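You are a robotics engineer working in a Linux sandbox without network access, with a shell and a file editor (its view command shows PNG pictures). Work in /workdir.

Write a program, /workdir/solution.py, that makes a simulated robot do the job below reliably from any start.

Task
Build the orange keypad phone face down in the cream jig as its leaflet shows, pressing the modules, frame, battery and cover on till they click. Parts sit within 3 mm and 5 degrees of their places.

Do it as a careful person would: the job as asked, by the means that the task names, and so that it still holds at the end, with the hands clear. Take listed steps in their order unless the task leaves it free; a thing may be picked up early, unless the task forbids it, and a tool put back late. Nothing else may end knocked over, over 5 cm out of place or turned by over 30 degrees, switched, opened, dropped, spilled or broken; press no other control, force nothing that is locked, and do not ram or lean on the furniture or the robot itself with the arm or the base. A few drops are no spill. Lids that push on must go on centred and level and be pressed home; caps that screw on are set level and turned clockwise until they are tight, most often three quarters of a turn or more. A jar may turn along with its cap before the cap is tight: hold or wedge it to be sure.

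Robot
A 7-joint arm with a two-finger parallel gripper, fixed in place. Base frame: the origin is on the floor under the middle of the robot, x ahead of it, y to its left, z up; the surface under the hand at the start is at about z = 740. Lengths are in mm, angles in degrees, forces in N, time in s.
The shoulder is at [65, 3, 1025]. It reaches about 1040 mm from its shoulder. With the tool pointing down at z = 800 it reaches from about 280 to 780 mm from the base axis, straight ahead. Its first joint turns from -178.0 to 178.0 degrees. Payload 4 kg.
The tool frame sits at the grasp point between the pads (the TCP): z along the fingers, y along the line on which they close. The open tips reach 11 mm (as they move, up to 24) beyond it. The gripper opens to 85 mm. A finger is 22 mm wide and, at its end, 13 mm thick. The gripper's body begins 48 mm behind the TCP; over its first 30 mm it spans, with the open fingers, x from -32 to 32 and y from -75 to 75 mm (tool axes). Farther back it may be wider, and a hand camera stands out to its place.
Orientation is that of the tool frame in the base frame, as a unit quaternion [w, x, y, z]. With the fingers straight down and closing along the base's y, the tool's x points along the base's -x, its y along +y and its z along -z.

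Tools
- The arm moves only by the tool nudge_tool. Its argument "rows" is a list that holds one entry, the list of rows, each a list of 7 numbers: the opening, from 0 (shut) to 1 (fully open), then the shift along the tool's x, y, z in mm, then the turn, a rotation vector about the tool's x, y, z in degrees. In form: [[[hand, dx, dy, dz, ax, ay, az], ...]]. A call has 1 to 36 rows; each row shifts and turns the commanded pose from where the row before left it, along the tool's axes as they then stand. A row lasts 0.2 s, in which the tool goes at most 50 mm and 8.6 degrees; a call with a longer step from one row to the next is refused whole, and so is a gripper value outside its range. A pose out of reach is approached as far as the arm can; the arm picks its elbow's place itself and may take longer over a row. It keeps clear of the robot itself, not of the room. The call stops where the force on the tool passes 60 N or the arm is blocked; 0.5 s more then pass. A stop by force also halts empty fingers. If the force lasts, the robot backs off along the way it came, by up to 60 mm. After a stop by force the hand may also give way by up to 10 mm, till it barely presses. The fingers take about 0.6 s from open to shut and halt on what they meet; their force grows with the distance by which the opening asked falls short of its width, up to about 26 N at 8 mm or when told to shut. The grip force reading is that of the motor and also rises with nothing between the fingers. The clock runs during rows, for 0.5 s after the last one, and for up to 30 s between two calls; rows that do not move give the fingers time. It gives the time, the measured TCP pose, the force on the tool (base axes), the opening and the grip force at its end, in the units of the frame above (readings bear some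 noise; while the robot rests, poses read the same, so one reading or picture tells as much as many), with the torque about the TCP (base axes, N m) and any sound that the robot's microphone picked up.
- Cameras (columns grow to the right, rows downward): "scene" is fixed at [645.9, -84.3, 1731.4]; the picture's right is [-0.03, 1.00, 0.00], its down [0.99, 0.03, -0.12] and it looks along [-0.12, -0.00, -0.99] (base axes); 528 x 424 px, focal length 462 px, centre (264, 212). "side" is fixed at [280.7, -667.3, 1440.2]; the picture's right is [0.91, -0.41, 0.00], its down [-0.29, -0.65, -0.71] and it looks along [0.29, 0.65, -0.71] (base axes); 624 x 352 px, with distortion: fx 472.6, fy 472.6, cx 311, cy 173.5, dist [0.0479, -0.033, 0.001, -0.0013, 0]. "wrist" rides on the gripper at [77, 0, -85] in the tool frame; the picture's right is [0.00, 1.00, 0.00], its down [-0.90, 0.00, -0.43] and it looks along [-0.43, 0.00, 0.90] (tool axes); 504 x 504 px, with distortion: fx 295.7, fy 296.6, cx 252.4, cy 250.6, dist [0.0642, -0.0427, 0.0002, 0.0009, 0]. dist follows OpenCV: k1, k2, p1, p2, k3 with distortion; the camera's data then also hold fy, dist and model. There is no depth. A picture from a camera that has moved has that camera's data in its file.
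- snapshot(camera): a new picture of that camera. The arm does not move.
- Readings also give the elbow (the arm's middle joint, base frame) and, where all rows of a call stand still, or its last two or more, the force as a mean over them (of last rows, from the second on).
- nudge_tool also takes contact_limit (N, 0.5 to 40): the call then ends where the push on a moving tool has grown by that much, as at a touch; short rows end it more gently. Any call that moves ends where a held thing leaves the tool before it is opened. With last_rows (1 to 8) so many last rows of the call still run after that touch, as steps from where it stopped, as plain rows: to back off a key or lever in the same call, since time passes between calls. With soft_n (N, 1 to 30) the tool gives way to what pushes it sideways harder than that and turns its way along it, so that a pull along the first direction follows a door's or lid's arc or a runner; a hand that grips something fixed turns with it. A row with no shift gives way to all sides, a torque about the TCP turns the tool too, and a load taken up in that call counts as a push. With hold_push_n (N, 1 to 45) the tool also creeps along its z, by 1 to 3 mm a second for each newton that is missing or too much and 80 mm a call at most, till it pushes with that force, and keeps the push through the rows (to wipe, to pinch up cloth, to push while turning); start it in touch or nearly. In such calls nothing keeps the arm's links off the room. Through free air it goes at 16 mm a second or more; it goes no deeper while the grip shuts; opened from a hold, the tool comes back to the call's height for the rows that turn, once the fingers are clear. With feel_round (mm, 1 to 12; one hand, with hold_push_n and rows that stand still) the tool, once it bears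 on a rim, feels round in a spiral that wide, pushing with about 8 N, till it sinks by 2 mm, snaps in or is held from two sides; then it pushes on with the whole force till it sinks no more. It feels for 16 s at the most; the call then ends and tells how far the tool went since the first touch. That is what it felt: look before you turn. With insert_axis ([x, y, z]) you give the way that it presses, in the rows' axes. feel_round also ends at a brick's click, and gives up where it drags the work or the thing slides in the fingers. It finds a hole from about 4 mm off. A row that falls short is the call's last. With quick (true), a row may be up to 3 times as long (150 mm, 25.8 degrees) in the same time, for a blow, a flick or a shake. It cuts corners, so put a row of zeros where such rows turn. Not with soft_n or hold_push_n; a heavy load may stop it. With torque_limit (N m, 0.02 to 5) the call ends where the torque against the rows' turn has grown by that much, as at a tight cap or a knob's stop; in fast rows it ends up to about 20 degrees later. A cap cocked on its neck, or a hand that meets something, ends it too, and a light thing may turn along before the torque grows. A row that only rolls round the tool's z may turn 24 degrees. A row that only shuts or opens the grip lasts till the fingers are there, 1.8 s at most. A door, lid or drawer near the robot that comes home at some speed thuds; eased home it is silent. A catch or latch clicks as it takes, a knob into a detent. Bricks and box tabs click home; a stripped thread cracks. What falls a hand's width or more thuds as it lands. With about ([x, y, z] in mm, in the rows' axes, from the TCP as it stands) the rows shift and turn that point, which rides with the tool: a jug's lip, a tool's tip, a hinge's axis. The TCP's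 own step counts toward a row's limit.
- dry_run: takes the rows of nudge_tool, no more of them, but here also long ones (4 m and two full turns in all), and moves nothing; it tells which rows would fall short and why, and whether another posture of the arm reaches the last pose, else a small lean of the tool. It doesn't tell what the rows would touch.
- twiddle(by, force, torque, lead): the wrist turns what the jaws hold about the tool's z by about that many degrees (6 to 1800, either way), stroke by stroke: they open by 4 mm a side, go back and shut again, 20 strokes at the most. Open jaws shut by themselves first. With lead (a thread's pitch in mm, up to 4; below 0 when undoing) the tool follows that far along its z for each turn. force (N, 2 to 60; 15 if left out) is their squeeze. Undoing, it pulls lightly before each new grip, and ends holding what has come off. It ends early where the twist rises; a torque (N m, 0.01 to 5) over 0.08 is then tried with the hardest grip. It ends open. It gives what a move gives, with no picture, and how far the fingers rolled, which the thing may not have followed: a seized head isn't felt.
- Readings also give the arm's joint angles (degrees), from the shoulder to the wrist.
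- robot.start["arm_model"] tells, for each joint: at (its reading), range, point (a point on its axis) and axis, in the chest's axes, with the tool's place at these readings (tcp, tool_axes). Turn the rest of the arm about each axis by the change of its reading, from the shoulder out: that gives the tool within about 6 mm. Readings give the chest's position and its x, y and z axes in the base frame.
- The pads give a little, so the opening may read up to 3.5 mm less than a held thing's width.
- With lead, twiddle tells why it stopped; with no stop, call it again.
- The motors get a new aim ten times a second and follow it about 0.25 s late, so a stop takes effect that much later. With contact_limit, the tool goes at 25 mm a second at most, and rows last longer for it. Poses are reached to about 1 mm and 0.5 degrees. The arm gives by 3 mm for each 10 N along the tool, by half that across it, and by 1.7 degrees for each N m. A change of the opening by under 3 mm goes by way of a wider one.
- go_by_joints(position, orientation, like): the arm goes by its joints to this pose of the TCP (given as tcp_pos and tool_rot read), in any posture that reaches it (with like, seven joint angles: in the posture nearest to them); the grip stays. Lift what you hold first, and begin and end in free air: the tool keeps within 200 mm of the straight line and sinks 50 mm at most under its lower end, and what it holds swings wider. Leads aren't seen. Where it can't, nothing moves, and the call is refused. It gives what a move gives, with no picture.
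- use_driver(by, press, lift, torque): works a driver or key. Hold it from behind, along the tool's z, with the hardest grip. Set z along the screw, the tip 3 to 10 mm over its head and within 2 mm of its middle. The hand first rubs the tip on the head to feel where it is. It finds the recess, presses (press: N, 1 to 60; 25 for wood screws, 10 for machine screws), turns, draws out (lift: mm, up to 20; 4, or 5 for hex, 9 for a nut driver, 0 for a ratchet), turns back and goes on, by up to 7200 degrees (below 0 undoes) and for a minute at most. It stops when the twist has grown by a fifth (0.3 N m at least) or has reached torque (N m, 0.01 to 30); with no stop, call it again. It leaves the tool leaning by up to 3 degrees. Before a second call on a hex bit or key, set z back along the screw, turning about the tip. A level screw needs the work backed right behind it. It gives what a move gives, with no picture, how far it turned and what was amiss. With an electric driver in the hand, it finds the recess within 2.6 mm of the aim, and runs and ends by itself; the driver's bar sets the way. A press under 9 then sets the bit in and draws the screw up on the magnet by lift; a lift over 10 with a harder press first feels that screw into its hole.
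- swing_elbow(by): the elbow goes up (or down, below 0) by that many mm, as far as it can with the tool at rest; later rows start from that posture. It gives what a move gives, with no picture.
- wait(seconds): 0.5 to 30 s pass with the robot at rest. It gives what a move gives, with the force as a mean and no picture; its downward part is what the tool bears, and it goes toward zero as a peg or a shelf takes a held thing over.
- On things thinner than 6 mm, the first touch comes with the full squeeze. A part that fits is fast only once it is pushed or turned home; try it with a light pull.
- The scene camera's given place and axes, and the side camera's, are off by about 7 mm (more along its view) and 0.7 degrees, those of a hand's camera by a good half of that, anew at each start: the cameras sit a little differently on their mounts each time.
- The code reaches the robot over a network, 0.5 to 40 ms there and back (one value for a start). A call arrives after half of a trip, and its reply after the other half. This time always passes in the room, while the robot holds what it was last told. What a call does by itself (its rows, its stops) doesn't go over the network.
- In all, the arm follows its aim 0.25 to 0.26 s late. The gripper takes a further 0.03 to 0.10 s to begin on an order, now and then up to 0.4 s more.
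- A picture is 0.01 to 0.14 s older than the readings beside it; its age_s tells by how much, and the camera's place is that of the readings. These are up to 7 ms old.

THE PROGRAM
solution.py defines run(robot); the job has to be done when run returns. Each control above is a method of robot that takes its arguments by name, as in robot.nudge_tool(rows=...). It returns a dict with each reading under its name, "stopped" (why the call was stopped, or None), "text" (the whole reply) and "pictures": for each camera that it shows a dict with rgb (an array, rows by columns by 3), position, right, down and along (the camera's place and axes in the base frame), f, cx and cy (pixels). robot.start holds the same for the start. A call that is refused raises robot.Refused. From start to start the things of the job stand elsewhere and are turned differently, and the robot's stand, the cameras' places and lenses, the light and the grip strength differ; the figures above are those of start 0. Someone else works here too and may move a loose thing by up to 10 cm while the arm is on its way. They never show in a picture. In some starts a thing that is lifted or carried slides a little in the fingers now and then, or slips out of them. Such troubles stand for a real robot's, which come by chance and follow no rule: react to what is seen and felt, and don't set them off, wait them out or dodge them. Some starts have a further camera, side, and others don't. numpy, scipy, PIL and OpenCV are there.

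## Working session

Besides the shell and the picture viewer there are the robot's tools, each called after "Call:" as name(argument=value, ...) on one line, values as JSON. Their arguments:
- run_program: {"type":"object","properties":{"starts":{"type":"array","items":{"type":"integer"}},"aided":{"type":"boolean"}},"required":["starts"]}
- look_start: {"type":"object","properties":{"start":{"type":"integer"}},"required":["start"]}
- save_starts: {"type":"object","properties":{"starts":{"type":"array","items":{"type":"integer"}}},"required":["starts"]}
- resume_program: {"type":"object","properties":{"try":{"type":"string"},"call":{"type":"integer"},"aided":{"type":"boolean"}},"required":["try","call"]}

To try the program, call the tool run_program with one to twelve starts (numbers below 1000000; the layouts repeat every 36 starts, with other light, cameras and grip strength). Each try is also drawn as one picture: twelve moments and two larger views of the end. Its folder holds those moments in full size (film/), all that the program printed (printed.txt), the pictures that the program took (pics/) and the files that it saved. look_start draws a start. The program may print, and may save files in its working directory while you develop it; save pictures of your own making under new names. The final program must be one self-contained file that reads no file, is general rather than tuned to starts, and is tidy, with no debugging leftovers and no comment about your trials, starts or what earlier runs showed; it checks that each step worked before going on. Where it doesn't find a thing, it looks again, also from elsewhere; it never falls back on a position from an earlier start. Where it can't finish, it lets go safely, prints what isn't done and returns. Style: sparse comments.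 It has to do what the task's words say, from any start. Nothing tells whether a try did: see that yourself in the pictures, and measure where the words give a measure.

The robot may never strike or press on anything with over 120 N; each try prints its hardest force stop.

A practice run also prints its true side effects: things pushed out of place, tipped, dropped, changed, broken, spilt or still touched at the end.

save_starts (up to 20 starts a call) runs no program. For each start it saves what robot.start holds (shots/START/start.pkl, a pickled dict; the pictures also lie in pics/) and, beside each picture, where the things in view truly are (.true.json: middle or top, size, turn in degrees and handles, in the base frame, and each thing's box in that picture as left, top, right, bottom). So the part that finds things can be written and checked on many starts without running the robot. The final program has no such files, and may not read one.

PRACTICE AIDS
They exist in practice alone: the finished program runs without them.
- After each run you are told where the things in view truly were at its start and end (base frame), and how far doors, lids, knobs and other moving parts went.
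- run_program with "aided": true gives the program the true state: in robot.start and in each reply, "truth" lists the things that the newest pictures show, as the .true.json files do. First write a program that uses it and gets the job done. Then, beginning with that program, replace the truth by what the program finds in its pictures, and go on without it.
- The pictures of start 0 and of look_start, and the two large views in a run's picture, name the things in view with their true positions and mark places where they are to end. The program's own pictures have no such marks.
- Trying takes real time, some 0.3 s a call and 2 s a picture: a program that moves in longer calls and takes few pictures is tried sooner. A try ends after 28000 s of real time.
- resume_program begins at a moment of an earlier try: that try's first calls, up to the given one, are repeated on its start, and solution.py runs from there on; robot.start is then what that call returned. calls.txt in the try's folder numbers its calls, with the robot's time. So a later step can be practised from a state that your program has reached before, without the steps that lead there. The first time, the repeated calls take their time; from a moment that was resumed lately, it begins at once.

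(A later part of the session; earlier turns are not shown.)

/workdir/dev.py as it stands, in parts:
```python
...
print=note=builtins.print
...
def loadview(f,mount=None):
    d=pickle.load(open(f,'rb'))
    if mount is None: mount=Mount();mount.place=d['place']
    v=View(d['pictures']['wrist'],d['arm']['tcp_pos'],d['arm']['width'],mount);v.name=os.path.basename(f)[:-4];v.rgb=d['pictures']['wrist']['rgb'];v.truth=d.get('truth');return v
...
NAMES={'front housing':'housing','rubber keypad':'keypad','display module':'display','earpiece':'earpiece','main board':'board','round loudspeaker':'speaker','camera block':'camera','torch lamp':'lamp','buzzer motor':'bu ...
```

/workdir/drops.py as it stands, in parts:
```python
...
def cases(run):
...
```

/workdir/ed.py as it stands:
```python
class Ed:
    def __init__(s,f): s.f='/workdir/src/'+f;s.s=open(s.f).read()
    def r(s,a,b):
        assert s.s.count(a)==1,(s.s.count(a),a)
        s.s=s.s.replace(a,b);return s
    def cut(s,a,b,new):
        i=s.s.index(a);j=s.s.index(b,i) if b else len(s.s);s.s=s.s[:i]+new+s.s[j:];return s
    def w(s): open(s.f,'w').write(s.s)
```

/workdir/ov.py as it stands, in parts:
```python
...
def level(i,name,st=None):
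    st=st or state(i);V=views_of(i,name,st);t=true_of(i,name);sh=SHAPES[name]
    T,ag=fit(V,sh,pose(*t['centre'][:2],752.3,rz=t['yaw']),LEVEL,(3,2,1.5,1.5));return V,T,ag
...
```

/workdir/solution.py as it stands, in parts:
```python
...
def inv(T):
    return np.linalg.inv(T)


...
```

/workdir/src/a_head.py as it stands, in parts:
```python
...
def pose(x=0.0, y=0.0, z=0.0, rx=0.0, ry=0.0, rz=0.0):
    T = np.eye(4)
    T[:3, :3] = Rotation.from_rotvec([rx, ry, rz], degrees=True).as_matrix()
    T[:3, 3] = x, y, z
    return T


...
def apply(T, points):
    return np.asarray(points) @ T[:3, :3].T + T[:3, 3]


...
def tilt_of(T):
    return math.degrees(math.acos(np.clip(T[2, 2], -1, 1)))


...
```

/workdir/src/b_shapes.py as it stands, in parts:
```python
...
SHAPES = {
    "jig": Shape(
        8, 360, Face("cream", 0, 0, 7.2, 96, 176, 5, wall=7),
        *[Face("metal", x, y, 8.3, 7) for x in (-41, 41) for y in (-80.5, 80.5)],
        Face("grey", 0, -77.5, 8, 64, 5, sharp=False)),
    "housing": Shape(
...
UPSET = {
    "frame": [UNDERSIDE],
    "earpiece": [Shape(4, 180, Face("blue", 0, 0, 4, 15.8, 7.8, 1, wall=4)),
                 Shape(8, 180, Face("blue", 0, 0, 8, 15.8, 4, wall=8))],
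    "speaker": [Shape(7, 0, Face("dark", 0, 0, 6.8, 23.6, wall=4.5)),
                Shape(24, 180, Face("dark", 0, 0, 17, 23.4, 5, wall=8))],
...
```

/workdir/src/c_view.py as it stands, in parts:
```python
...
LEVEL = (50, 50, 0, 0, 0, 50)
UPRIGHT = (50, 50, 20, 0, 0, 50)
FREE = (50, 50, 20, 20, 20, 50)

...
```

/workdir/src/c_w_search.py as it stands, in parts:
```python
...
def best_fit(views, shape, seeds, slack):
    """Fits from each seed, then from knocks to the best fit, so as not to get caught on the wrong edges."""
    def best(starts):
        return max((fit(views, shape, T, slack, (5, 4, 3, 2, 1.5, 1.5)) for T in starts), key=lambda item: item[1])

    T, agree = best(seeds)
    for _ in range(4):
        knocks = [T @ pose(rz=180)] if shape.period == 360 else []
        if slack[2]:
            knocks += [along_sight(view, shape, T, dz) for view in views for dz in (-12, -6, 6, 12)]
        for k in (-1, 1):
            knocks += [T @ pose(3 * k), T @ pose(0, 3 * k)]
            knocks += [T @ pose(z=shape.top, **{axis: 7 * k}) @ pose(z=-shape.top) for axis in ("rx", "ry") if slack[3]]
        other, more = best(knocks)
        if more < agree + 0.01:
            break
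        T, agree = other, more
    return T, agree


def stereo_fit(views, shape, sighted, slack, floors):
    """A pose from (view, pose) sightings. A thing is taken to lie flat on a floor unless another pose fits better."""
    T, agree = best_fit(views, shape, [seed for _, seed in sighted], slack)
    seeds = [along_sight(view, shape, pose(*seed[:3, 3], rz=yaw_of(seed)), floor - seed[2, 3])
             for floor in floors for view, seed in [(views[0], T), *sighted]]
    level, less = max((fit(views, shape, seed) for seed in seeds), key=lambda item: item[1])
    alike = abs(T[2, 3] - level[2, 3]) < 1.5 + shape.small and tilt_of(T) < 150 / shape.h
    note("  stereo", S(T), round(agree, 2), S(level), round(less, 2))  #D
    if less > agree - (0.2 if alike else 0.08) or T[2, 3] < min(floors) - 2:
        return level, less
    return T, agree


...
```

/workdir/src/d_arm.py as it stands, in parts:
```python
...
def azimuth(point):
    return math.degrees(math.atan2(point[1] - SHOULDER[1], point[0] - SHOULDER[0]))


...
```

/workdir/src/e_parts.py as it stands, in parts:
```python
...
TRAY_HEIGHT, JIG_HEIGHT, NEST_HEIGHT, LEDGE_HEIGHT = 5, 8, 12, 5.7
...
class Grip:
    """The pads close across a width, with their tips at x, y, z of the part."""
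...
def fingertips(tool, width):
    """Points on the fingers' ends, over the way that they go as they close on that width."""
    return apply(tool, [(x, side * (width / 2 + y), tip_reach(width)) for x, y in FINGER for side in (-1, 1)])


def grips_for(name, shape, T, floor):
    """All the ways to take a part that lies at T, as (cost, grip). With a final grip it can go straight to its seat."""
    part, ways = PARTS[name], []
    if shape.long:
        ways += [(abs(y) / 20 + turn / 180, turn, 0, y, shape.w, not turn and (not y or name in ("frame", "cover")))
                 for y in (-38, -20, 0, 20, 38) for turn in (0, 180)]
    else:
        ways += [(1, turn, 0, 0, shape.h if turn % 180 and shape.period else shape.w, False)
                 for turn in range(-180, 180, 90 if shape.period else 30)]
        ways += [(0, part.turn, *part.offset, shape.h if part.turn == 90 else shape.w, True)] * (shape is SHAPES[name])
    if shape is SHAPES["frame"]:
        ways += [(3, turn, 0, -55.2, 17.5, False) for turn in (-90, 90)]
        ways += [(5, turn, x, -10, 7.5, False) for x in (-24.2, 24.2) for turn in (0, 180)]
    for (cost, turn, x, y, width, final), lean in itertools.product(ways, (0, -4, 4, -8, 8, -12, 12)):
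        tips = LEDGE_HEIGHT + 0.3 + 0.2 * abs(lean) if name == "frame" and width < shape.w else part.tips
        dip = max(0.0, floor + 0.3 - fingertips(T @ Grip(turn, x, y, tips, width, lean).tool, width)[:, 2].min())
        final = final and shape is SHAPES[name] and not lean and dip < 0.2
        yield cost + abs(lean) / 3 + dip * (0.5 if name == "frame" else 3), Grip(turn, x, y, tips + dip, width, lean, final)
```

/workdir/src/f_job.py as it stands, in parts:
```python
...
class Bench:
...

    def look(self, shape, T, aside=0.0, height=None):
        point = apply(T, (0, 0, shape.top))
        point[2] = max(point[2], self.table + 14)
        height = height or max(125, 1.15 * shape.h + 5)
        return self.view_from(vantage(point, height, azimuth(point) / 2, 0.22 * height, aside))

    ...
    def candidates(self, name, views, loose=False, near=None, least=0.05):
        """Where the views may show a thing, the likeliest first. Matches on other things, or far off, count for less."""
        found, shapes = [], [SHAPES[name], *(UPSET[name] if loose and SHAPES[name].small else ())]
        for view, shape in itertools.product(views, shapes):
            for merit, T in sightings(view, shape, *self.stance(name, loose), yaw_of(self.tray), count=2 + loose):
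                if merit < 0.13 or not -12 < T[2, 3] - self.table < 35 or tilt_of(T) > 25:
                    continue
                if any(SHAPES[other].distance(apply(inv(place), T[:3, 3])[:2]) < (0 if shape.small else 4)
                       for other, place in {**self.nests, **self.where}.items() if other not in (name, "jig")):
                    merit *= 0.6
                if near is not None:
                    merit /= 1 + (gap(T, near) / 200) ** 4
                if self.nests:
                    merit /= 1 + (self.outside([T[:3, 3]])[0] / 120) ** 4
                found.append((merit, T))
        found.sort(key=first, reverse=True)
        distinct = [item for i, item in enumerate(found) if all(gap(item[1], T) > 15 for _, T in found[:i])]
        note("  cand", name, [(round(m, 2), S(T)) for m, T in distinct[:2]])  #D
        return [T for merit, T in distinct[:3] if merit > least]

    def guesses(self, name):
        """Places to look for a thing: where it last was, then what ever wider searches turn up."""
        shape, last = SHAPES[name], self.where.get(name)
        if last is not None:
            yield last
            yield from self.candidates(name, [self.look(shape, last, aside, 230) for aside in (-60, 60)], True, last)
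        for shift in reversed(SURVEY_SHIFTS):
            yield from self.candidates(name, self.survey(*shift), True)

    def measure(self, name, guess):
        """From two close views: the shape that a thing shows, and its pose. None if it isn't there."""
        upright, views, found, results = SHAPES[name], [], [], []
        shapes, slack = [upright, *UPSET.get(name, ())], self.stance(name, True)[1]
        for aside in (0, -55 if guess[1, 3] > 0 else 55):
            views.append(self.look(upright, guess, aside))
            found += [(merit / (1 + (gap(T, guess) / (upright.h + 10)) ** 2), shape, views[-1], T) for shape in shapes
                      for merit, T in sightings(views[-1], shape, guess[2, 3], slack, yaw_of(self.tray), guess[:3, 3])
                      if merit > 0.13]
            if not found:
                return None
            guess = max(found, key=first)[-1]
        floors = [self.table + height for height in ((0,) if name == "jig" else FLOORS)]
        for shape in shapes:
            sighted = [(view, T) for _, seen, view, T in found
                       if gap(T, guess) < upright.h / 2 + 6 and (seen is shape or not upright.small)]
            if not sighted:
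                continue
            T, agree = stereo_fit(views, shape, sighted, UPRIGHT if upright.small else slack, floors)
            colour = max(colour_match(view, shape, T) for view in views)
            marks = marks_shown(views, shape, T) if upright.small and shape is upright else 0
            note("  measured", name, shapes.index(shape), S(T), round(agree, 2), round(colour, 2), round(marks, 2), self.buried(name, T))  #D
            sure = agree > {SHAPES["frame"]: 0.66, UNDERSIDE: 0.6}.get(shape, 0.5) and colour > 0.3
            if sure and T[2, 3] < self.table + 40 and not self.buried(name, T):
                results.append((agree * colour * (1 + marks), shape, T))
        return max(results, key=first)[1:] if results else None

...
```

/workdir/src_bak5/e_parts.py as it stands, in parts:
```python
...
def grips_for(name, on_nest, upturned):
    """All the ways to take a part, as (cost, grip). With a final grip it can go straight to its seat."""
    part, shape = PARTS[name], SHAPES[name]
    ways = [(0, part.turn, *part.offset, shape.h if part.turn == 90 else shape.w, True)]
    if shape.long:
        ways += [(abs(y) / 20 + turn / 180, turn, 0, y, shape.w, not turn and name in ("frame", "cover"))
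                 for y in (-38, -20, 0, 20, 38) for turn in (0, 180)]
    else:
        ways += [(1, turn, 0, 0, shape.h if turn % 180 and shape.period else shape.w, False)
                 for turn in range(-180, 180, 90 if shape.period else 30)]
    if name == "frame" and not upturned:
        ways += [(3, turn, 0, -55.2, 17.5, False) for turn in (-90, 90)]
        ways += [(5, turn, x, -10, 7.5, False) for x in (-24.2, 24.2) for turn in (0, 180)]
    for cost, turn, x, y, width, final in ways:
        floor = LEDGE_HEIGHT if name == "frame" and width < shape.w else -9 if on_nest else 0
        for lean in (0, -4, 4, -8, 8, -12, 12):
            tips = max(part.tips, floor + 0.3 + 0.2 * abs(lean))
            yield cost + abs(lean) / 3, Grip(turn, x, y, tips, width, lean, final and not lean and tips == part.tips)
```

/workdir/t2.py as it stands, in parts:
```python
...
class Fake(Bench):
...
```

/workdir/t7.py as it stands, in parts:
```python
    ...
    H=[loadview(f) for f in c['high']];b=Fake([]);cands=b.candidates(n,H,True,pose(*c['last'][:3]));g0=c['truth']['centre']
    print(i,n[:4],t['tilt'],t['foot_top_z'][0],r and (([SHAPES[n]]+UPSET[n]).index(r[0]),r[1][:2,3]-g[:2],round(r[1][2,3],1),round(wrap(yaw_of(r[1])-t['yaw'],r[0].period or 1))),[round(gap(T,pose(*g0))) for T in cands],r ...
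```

View /workdir/v/o.png

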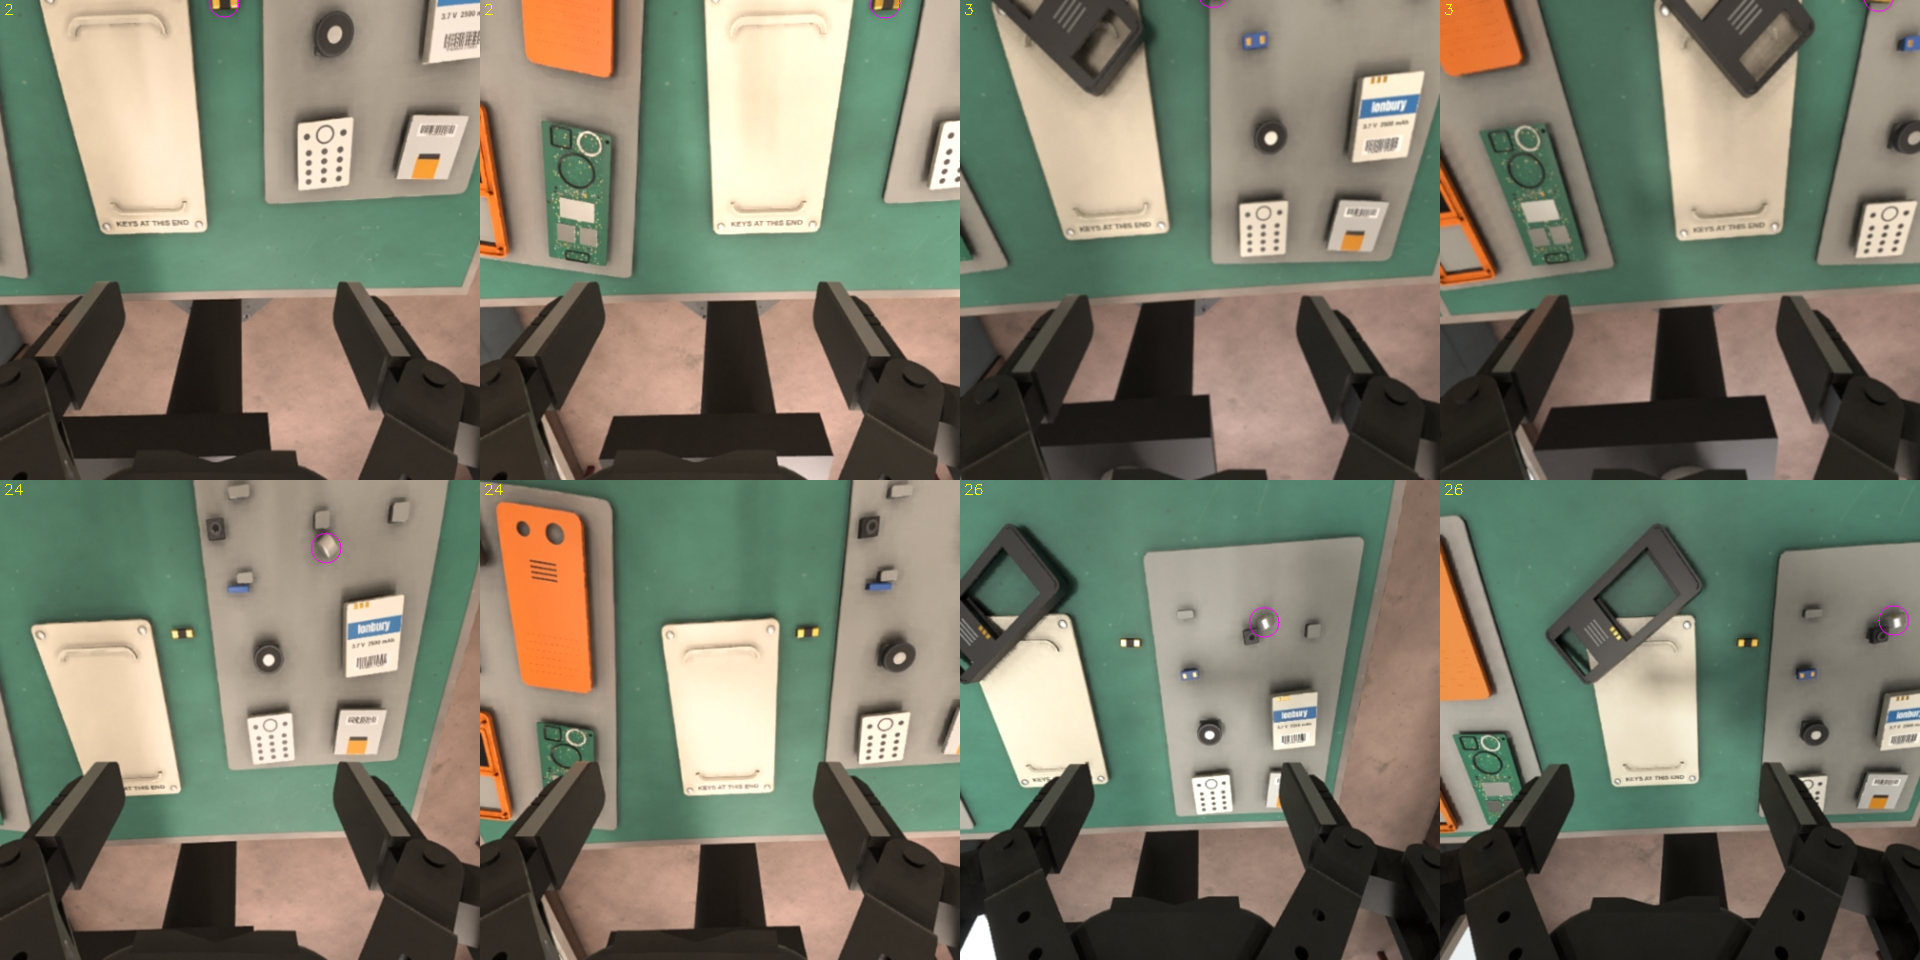

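```bash
cd /workdir && python - <<'E'
from ed import Ed
e=Ed('c_w_search.py')
e.r('''pose(z=shape.top, **{axis: 7 * k})''','''pose(z=shape.top, **{axis: (25 if shape.small else 7) * k})''')
e.r('''def stereo_fit(views, shape, sighted, slack, floors):''','''def stereo_fit(views, shape, sighted, slack, floors):''')
e.r('''    alike = abs(T[2, 3] - level[2, 3]) < 1.5 + shape.small and tilt_of(T) < 150 / shape.h
''','''    alike = abs(T[2, 3] - level[2, 3]) < 1.5 + shape.small and (tilt_of(T) < 150 / shape.h or shape.small and less > 0.6)
''')
e.w()
e=Ed('f_job.py')
e.r('''stereo_fit(views, shape, sighted, UPRIGHT if upright.small else slack, floors)''','''stereo_fit(views, shape, sighted, LEVEL if name == "jig" else FREE, floors)''')
e.r('''count=2 + loose):''','''count=6 if loose and shape.small else 2):''')
e.r('''distinct[:3] if''','''distinct[:4] if''')
e.r('''    def look(self, shape, T, aside=0.0, height=None):''','''    def look(self, shape, T, aside=0.0, height=None, ahead=0.22):''').r('azimuth(point) / 2, 0.22 * height, aside','azimuth(point) / 2, ahead * height, aside')
e.r('''            yield from self.candidates(name, [self.look(shape, last, aside, 230) for aside in (-60, 60)], True, last)
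''','''            views = [self.look(shape, last, aside, 230, ahead) for aside, ahead in ((-60, 0.25), (60, 0.25), (0, 0.6))]
            yield from self.candidates(name, views, True, last)
''')
e.w()
Ed('c_view.py').r('UPRIGHT = (50, 50, 20, 0, 0, 50)\n','').w()
e=Ed('e_parts.py')
e.cut('    for (cost, turn, x, y, width, final), lean in',None,'''    for cost, turn, x, y, width, final in ways:
        up = inv(T @ pose(rz=90 + turn))[:3, 2]
        for lean in (0, -4, 4, -8, 8, -12, 12, -math.degrees(math.atan2(up[0], up[2]))):
            tips = LEDGE_HEIGHT + 0.3 + 0.2 * abs(lean) if name == "frame" and width < shape.w else part.tips
            dip = max(0.0, floor + 0.3 - fingertips(T @ Grip(turn, x, y, tips, width, lean).tool, width)[:, 2].min())
            grip = Grip(turn, x, y, tips + dip, width, lean, final and shape is SHAPES[name] and lean == 0 and dip < 0.2)
            yield cost + min(abs(lean), 15) / 3 + dip * (0.5 if name == "frame" else 3), grip
''').w()
E
cat > t7b.py <<'E'
from t7 import *
C=sorted(cases('027'),key=lambda c:c['name'])
for i,c in enumerate(C):
    n=c['name'];V=[loadview(f) for f in c['close']];t=[x for x in V[-1].truth if NAMES.get(x['name'])==n][0];g=np.array(t['centre'])
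    t0=time.time();r=Fake(V).measure(n,pose(g[0]+3,g[1]-3,746))
    print(i,n[:4],t['tilt'],t['foot_top_z'][0],r and (([SHAPES[n]]+UPSET[n]).index(r[0]),apply(r[1],(0,0,r[0].height/2))-g,'tilt',round(tilt_of(r[1]))),round(time.time()-t0,1))
E
python t7b.py; cat t2.py
```

```text
0 buzz 0 745.0 (0, array([ 0.1,  0. , -0.5]), 'tilt', 0) 3.5
1 buzz 0 745.0 (0, array([ 0.71,  0.23, -0.5 ]), 'tilt', 0) 2.2
2 buzz 0 740.0 (0, array([0.18, 0.41, 0.14]), 'tilt', 10) 1.9
3 buzz 180 745.0 (1, array([-1.29,  0.34, -5.11]), 'tilt', 31) 2.0
4 buzz 0 740.0 (0, array([ 0.46, -0.38, -0.5 ]), 'tilt', 0) 2.2
5 buzz 0 745.0 (0, array([ 0.54,  0.35, -0.5 ]), 'tilt', 0) 3.9
6 buzz 0 752.0 (0, array([ 0.43,  0.11, -0.5 ]), 'tilt', 0) 2.8
7 came 0 745.0 (0, array([ 0.47, -0.67,  0.  ]), 'tilt', 0) 1.7
8 came 90 745.0 (0, array([0.38, 0.43, 0.71]), 'tilt', 57) 2.6
9 came 0 745.0 (0, array([0.72, 0.17, 0.  ]), 'tilt', 0) 2.3
10 came 180 745.0 (1, array([0.12, 0.96, 2.24]), 'tilt', 37) 3.8
11 came 0 752.0 (0, array([0.24, 0.31, 0.  ]), 'tilt', 0) 2.7
12 came 180 745.0 (1, array([-0.03,  0.24,  0.  ]), 'tilt', 0) 3.6
13 came 0 745.0 (0, array([0.4 , 0.55, 0.  ]), 'tilt', 0) 3.2
14 earp 0 745.0 (0, array([-0.4 , -0.16,  0.  ]), 'tilt', 0) 3.1
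15 earp 49 744.0 (0, array([-0.29,  0.07,  0.16]), 'tilt', 49) 3.0
16 earp 90 745.0 (2, array([-0.23,  0.06,  0.  ]), 'tilt', 0) 2.4
17 earp 180 745.0 (1, array([-0.05,  0.22,  0.  ]), 'tilt', 0) 1.8
18 earp 0 740.0 (0, array([-0.1 , -0.32,  0.  ]), 'tilt', 0) 2.4
19 earp 0 752.0 (0, array([-0.05,  0.32,  0.  ]), 'tilt', 0) 3.4
20 earp 0 752.0 (0, array([ 0.  , -0.39,  0.  ]), 'tilt', 0) 3.0
21 lamp 0 745.0 (0, array([-0.29, -0.57,  0.  ]), 'tilt', 0) 1.8
22 lamp 0 745.0 (0, array([-0.4 , -0.28,  0.  ]), 'tilt', 0) 1.8
23 lamp 0 745.0 (0, array([-0.4 , -0.49,  0.  ]), 'tilt', 0) 1.4
24 lamp 90 743.0 (2, array([1.59, 0.25, 2.13]), 'tilt', 26) 2.6
25 lamp 0 752.0 (0, array([0.21, 0.13, 0.  ]), 'tilt', 0) 2.3
26 lamp 90 743.0 (2, array([-0.7 ,  0.09, -0.11]), 'tilt', 13) 2.0
27 lamp 180 745.0 (1, array([1.25, 0.57, 2.52]), 'tilt', 1) 2.2
28 lamp 180 745.0 (1, array([0.83, 1.03, 1.91]), 'tilt', 1) 2.0
29 spea 0 752.0 (0, array([ 0.01, -0.37,  0.5 ]), 'tilt', 0) 2.0
30 spea 0 752.0 (0, array([ 0.08, -0.43,  0.5 ]), 'tilt', 0) 1.4
31 spea 0 752.0 (0, array([-0.4 ,  0.11,  0.5 ]), 'tilt', 0) 2.3
32 spea 180 745.0 (1, array([0.26, 0.15, 0.5 ]), 'tilt', 0) 1.2
33 spea 90 735.0 (2, array([ 6.93, -1.21,  5.  ]), 'tilt', 0) 2.9
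34 spea 0 745.0 (0, array([0.21, 0.42, 0.5 ]), 'tilt', 0) 1.9
35 spea 0 752.0 (0, array([-0.11, -0.14,  0.5 ]), 'tilt', 0) 2.0
36 spea 0 745.0 (0, array([-0.28, -0.64,  0.5 ]), 'tilt', 0) 2.2
from st import *
import dev
from multiprocessing import Pool
cv2.setNumThreads(1)
class Fake(Bench):
    def __init__(s,st):
        s.table,s.tray,s.where,s.nests=740.,st['tray'],st['where'],st['nests'];s.upturned=False
    def look(s,*a): return s.V.pop(0)
def one(i):
    st=state(i);b=Fake(st);R={}
    for name in (sys.argv[1:] or [n for n in st['index'] if n!='frame']):
        out=[];dev.note=lambda *a:out.append(a)
        b.V=views_of(i,name,st);t=true_of(i,name);g=st['where'][name]
        if t and gap(g,pose(*t['centre']))>10: g=pose(*t['centre'][:2],752)
        t0=time.time();T=b.measure(name,g)
        d={a[0].strip():a for a in out}
        if 'measured' not in d: R[name]=None;continue
        z=float(d['stereo'][2].split()[2]);ag,col=d['measured'][3:5]
        m=[float(x) for x in d['measured'][2].strip('()').replace('|','').split()]
        e=(m[0]-t['centre'][0],m[1]-t['centre'][1],wrap(m[5]-t['yaw'],SHAPES[name].period or 1e-6)) if t else (0,0,wrap(m[5]+90,180))
        R[name]=(T is not None,*e,m[2],z,d['stereo'][3],ag,col,time.time()-t0)
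    return R
if __name__=='__main__':
    R=Pool(2).map(one,range(36))
    for name in R[0]:
        A=np.array([r[name] for r in R if r[name]],float)
        print('%-9s'%name,'fail',[i for i,r in enumerate(R) if not r[name] or not r[name][0]],'notlevel',[i for i,r in enumerate(R) if r[name] and r[name][4] not in (740,752)],'maxerr',abs(A[:,1:4]).max(0),'z %.1f..%.1f'%(A[:,5].min(),A[:,5].max()),'agree min %.2f med %.2f'%(A[:,7].min(),np.median(A[:,7])),'loss %.2f'%(A[:,6]-A[:,7]).max(),'col min %.2f'%A[:,8].min(),'t %.1f'%A[:,9].mean())
    pickle.dump(R,open('t2.pk','wb'))
```

```bash
cd /workdir; ls; wc -l src/*.py; cat mk.py; cat src/a_head.py
```

```text
P1.pkl
ba.py
base.py
det.py
dev.py
drops.py
ed.py
frames.pk
geo.py
kin.py
mk.py
moved.py
moved2.py
off.py
orth.py
ov.py
p
pics
runs
sec.py
shots
show.py
solution.py
src
src_bak5
st.py
start0
stats.py
t.py
t1.py
t2.pk
t2.py
t3.py
t4.py
t5.py
t6.py
t7.py
t7b.py
t8.py
tab.py
tune.py
under.pk
v
x1.py
x2.py
x3.py
x4.py
x5.py
x6.py
x7.py
x8.py
   61 src/a_head.py
  145 src/b_shapes.py
  148 src/c_view.py
  196 src/c_w_search.py
  165 src/d_arm.py
   74 src/e_parts.py
  230 src/f_job.py
  329 src/g_build.py
   19 src/z_dev.py
 1367 total
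import glob,sys
final='final' in sys.argv
s=''.join(open(f).read() for f in sorted(glob.glob('/workdir/src/[a-y]_*.py')))
if final: s=''.join(l for l in s.splitlines(True) if not l.rstrip().endswith('#D'))
else: s+=open('/workdir/src/z_dev.py').read()
for f in sys.argv[1:]:
    if f!='final': s+='\n\n'+open(f).read()
open('/workdir/solution.py','w').write(s);compile(s,'s','exec');print(len(s.splitlines()),'lines')
"""Assembles the keypad phone in its jig, guided by the wrist camera and by touch.

Lengths are in mm and angles in degrees. A pose is a 4 x 4 matrix. A part's own frame has its
origin under its middle, y towards the phone's top end and z up.
"""
import functools
import itertools
import math
import operator

import cv2
import numpy as np
from scipy import fft
from scipy.spatial.transform import Rotation

first = operator.itemgetter(0)


# ---------------------------------------------------------------- geometry

def pose(x=0.0, y=0.0, z=0.0, rx=0.0, ry=0.0, rz=0.0):
    T = np.eye(4)
    T[:3, :3] = Rotation.from_rotvec([rx, ry, rz], degrees=True).as_matrix()
    T[:3, 3] = x, y, z
    return T


def inv(T):
    return np.linalg.inv(T)


def apply(T, points):
    return np.asarray(points) @ T[:3, :3].T + T[:3, 3]


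def turn_of(T):
    return Rotation.from_matrix(T[:3, :3]).as_rotvec(degrees=True)


def yaw_of(T):
    return math.degrees(math.atan2(T[1, 0] - T[0, 1], T[0, 0] + T[1, 1]))


def tilt_of(T):
    return math.degrees(math.acos(np.clip(T[2, 2], -1, 1)))


def wrap(angle, period=360):
    return (angle + period / 2) % period - period / 2


def shifted(T, dx=0.0, dy=0.0, dz=0.0):
    return pose(dx, dy, dz) @ T


def raised(T, z):
    return shifted(T, dz=max(0.0, z - T[2, 3]))


def gap(A, B):
    return float(np.linalg.norm(A[:2, 3] - B[:2, 3]))
```

```bash
cd /workdir; cat src/b_shapes.py
```

```text
# ---------------------------------------------------------------- what the things look like

COLOURS = {
    "orange": (222, 120, 52), "gold": (195, 155, 65), "blue": (68, 98, 145), "green": (76, 112, 92),
    "white": (205, 198, 185), "cream": (215, 203, 178), "silver": (180, 176, 170), "grey": (135, 131, 125),
    "smoke": (80, 76, 73), "dark": (58, 55, 52), "metal": None, "gloss": None, "hole": None,
}


class Face:
    """A level rounded rectangle, with a wall that runs down from its edge."""

    def __init__(self, colour, x, y, z, w, h=None, r=0.0, wall=0.0, sharp=True):
        self.colour, self.x, self.y, self.z, self.wall, self.sharp = colour, x, y, z, wall, sharp
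        self.w, self.h, self.r = (w, w, w / 2) if h is None else (w, h, r)

    def distance(self, xy):
        q = np.abs(xy - (self.x, self.y)) - (self.w / 2 - self.r, self.h / 2 - self.r)
        return np.linalg.norm(np.maximum(q, 0), axis=-1) + np.minimum(q.max(-1), 0) - self.r

    def outline(self, step):
        a, b = self.w / 2 - self.r, self.h / 2 - self.r
        trim = 0.0 if self.r else 0.6
        points, normals = [], []
        for k, (along, out) in enumerate([(b, a), (a, b), (b, a), (a, b)]):
            n = np.array([math.cos(k * math.pi / 2), math.sin(k * math.pi / 2)])
            t = np.array([-n[1], n[0]])
            count = round(2 * (along - trim) / step)
            for s in (np.arange(count) + 0.5) / max(count, 1):
                points.append(n * (out + self.r) + t * (along - trim) * (2 * s - 1))
                normals.append(n)
            count = round(self.r * math.pi / 2 / step) if self.r > 1.4 else 0
            for s in (np.arange(count) + 0.5) / max(count, 1) * math.pi / 2:
                m = n * math.cos(s) + t * math.sin(s)
                points.append(n * out + t * along + m * self.r)
                normals.append(m)
        return np.array(points) + (self.x, self.y), np.array(normals)


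class Shape:
    """Faces in painting order, the first one being the outline, and the edge points that they give."""

    def __init__(self, height, period, *faces):
        self.height, self.period, self.faces = height, period, faces
        self.w, self.h, self.top, self.distance = faces[0].w, faces[0].h, faces[0].z, faces[0].distance
        self.corners = np.array([(x * self.w / 2, y * self.h / 2, z) for x in (-1, 1) for y in (-1, 1) for z in (0, height)])
        self.small, self.long = self.h < 30, self.h > 100
        rows = []
        for i, face in enumerate(faces):
            if not face.sharp:
                continue
            step = float(np.clip((face.w + face.h) / 24, 0.8, 2.0))
            for p, n in zip(*face.outline(step)):
                if any(f.distance(p) < 0.3 for f in faces[i + 1:]):
                    continue
                beside = [f.colour for f in faces[:i] if f.distance(p + 0.7 * n) < 0]
                inner, outer = COLOURS[face.colour], COLOURS[beside[-1]] if beside else None
                change = np.subtract(outer, inner) if inner and outer else np.zeros(3)
                side = -1 if face.colour == "hole" else 1
                rows.append([*p, face.z, *(side * n), 0, *(side * change / (np.linalg.norm(change) + 1e-9)), face.wall, i])
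        rows = np.array(rows)
        self.points, self.normals, self.changes = rows[:, :3], rows[:, 3:6], rows[:, 6:9]
        self.walls, self.owner = rows[:, 9], rows[:, 10].astype(int)

        xy = np.dstack(np.meshgrid(np.linspace(-0.5, 0.5, 41) * self.w, np.linspace(-0.5, 0.5, 41) * self.h)).reshape(-1, 2)
        index = self.paint(xy)
        plain = np.min([np.abs(face.distance(xy)) for face in faces], axis=0) > 0.6
        plain &= (index >= 0) & np.array([COLOURS[face.colour] is not None for face in faces])[index]
        self.spots = np.c_[xy, np.array([face.z for face in faces])[index]][plain]
        self.spot_colours = np.array([face.colour for face in faces])[index[plain]]

    def paint(self, xy):
        """Index of the face that shows at each place, -1 outside."""
        index = np.full(xy.shape[:-1], -1)
        for i, face in enumerate(self.faces):
            index[face.distance(xy) < 0] = i
        return index


SHAPES = {
    "jig": Shape(
        8, 360, Face("cream", 0, 0, 7.2, 96, 176, 5, wall=7),
        *[Face("metal", x, y, 8.3, 7) for x in (-41, 41) for y in (-80.5, 80.5)],
        Face("grey", 0, -77.5, 8, 64, 5, sharp=False)),
    "housing": Shape(
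        10, 360, Face("orange", 0, 0, 4.5, 56, 128, 7, wall=0.5),
        Face("hole", 0, -32.2, 1.9, 37.5, 47.3, wall=0.8), Face("gloss", 0, 22.45, 2.1, 33.7, 38.7)),
    "keypad": Shape(
        6, 360, Face("white", 0, 0, 6, 40, 50, 1.5, wall=0.6),
        *[Face("dark", x, y, 6.1, 4.6) for x in (-11.8, 0, 11.8) for y in (3.2, -4.2, -11.6, -19)],
        Face("dark", -13.3, 15, 6.1, 4.6), Face("dark", 13.3, 15, 6.1, 4.6),
        Face("dark", 0, 15.2, 6.1, 13.3), Face("white", 0, 15.2, 6.1, 10.5)),
    "display": Shape(
        4, 360, Face("silver", 0, 0, 4.1, 40, 46, wall=4), Face("metal", 0, 13.3, 4.1, 27.7, 8.5),
        Face("gold", 0, -14.1, 4.1, 17.4, 17.6), Face("dark", 0, -5.5, 4.1, 16, 4)),
    "earpiece": Shape(
        4, 180, Face("blue", 0, 0, 4, 15.8, 7.8, 1, wall=4),
        Face("gold", -4.5, 0, 4.2, 2.9, 4), Face("gold", 4.5, 0, 4.2, 2.9, 4)),
    "board": Shape(
        3, 360, Face("green", 0, 0, 1.2, 50.6, 117.8, 1.5, wall=1.2),
        Face("metal", 0, -6.9, 2.3, 27.8, 17.8), *[Face("metal", x, -30.4, 2.3, 14.8, 16.8) for x in (-9.5, 9.5)],
        Face("hole", -22.6, -3.8, 1.2, 3.1), Face("hole", 22.6, 54, 1.2, 3.1),
        Face("dark", 0, 26.6, 2.6, 28.4), Face("green", 0, 26.6, 2.4, 24.6),
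        Face("dark", -10.5, 50.1, 2.6, 15.4, 15.4, 1.5), Face("green", -10.5, 50.1, 2.4, 12.6, 12.6),
        Face("white", 10.5, 50.1, 2.6, 17.8), Face("green", 10.5, 50.1, 2.4, 14.6),
        Face("dark", 0, -52.8, 2.6, 21.4, 10.4, 1.5), Face("green", 0, -52.8, 2.4, 18.5, 7.5)),
    "speaker": Shape(7, 0, Face("dark", 0, 0, 4.4, 23.4, wall=5.5), Face("metal", 0, 0, 6.6, 9.1)),
    "buzzer": Shape(5, 180, Face("gold", 0, 0, 4.1, 18.2, 6.6, 1, wall=3), Face("dark", 0, 0, 5.1, 7.1, 7.5)),
    "camera": Shape(8, 90, Face("dark", 0, 0, 5.6, 11.7, 11.7, 1, wall=5.5), Face("gloss", 0, 0, 8.1, 4.6)),
    "lamp": Shape(8, 0, Face("white", 0, 0, 7.8, 13.3), Face("gold", 0, 0, 8.2, 4.7)),
    "frame": Shape(
        14, 360, Face("smoke", 0, 0, 12.2, 56, 128, 7, wall=12),
        Face("hole", 0, -17.9, 12.2, 41, 57.2), Face("hole", 0, 50, 12.2, 37.6, 18),
        *[Face("gold", x, 13, 12.3, 2.6, 3.7) for x in (-14, -10, -6)],
        *[Face("grey", 0, y, 12.2, 18, 1.3) for y in (20.5, 24, 27.5, 31)]),
    "battery": Shape(
        9, 360, Face("white", 0, 0, 9, 39.8, 55.3, 1.5), Face("blue", 0, 8.6, 9.2, 38.6, 12.1),
        *[Face("gold", x, 25.7, 9.2, 2.6, 3.7) for x in (-14, -10, -6)],
        Face("grey", 0, -16.5, 9, 23, 8, sharp=False)),
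    "cover": Shape(
        4, 360, Face("orange", 0, 0, 3.8, 56, 128, 7, wall=4),
        Face("hole", -10.5, 50, 3.8, 9, wall=1), Face("hole", 10.5, 50, 3.8, 12.5, wall=1),
        *[Face("dark", 0, y, 3.8, 18, 1.3) for y in (20.5, 24, 27.5, 31)]),
}
UNDERSIDE = Shape(
    12.2, 360, Face("smoke", 0, 0, 12.2, 56, 128, 7, wall=12),
    Face("hole", 0, 17.9, 1, 41, 57.2), Face("hole", 0, -50, 1, 37.6, 18),
    *[Face("smoke", 0, y, 7.2, 42, 4) for y in (-10.1, 45.6)])
FLIP = pose(z=12.2, rx=180)
# How parts look when they lie upside down, and on their sides.
UPSET = {
    "frame": [UNDERSIDE],
    "earpiece": [Shape(4, 180, Face("blue", 0, 0, 4, 15.8, 7.8, 1, wall=4)),
                 Shape(8, 180, Face("blue", 0, 0, 8, 15.8, 4, wall=8))],
    "speaker": [Shape(7, 0, Face("dark", 0, 0, 6.8, 23.6, wall=4.5)),
                Shape(24, 180, Face("dark", 0, 0, 17, 23.4, 5, wall=8))],
    "buzzer": [Shape(5, 180, Face("gold", 0, 0, 5, 18.2, 6.8, 1, wall=4)),
               Shape(7, 180, Face("gold", 0, 0, 7, 18.2, 4.3, wall=7), Face("dark", 0, 0, 7, 7.1, 4.5, sharp=False))],
    "camera": [Shape(8, 90, Face("dark", 0, 0, 8, 11.8, 11.8, 1, wall=5.5)),
               Shape(12, 180, Face("dark", 0, 0, 12, 11.8, 5.6, wall=12))],
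    "lamp": [Shape(8, 0, Face("silver", 0, 0, 8, 13.6, wall=7)),
             Shape(14, 180, Face("silver", 0, 0, 10, 13.6, 7.8, wall=5))],
}
```

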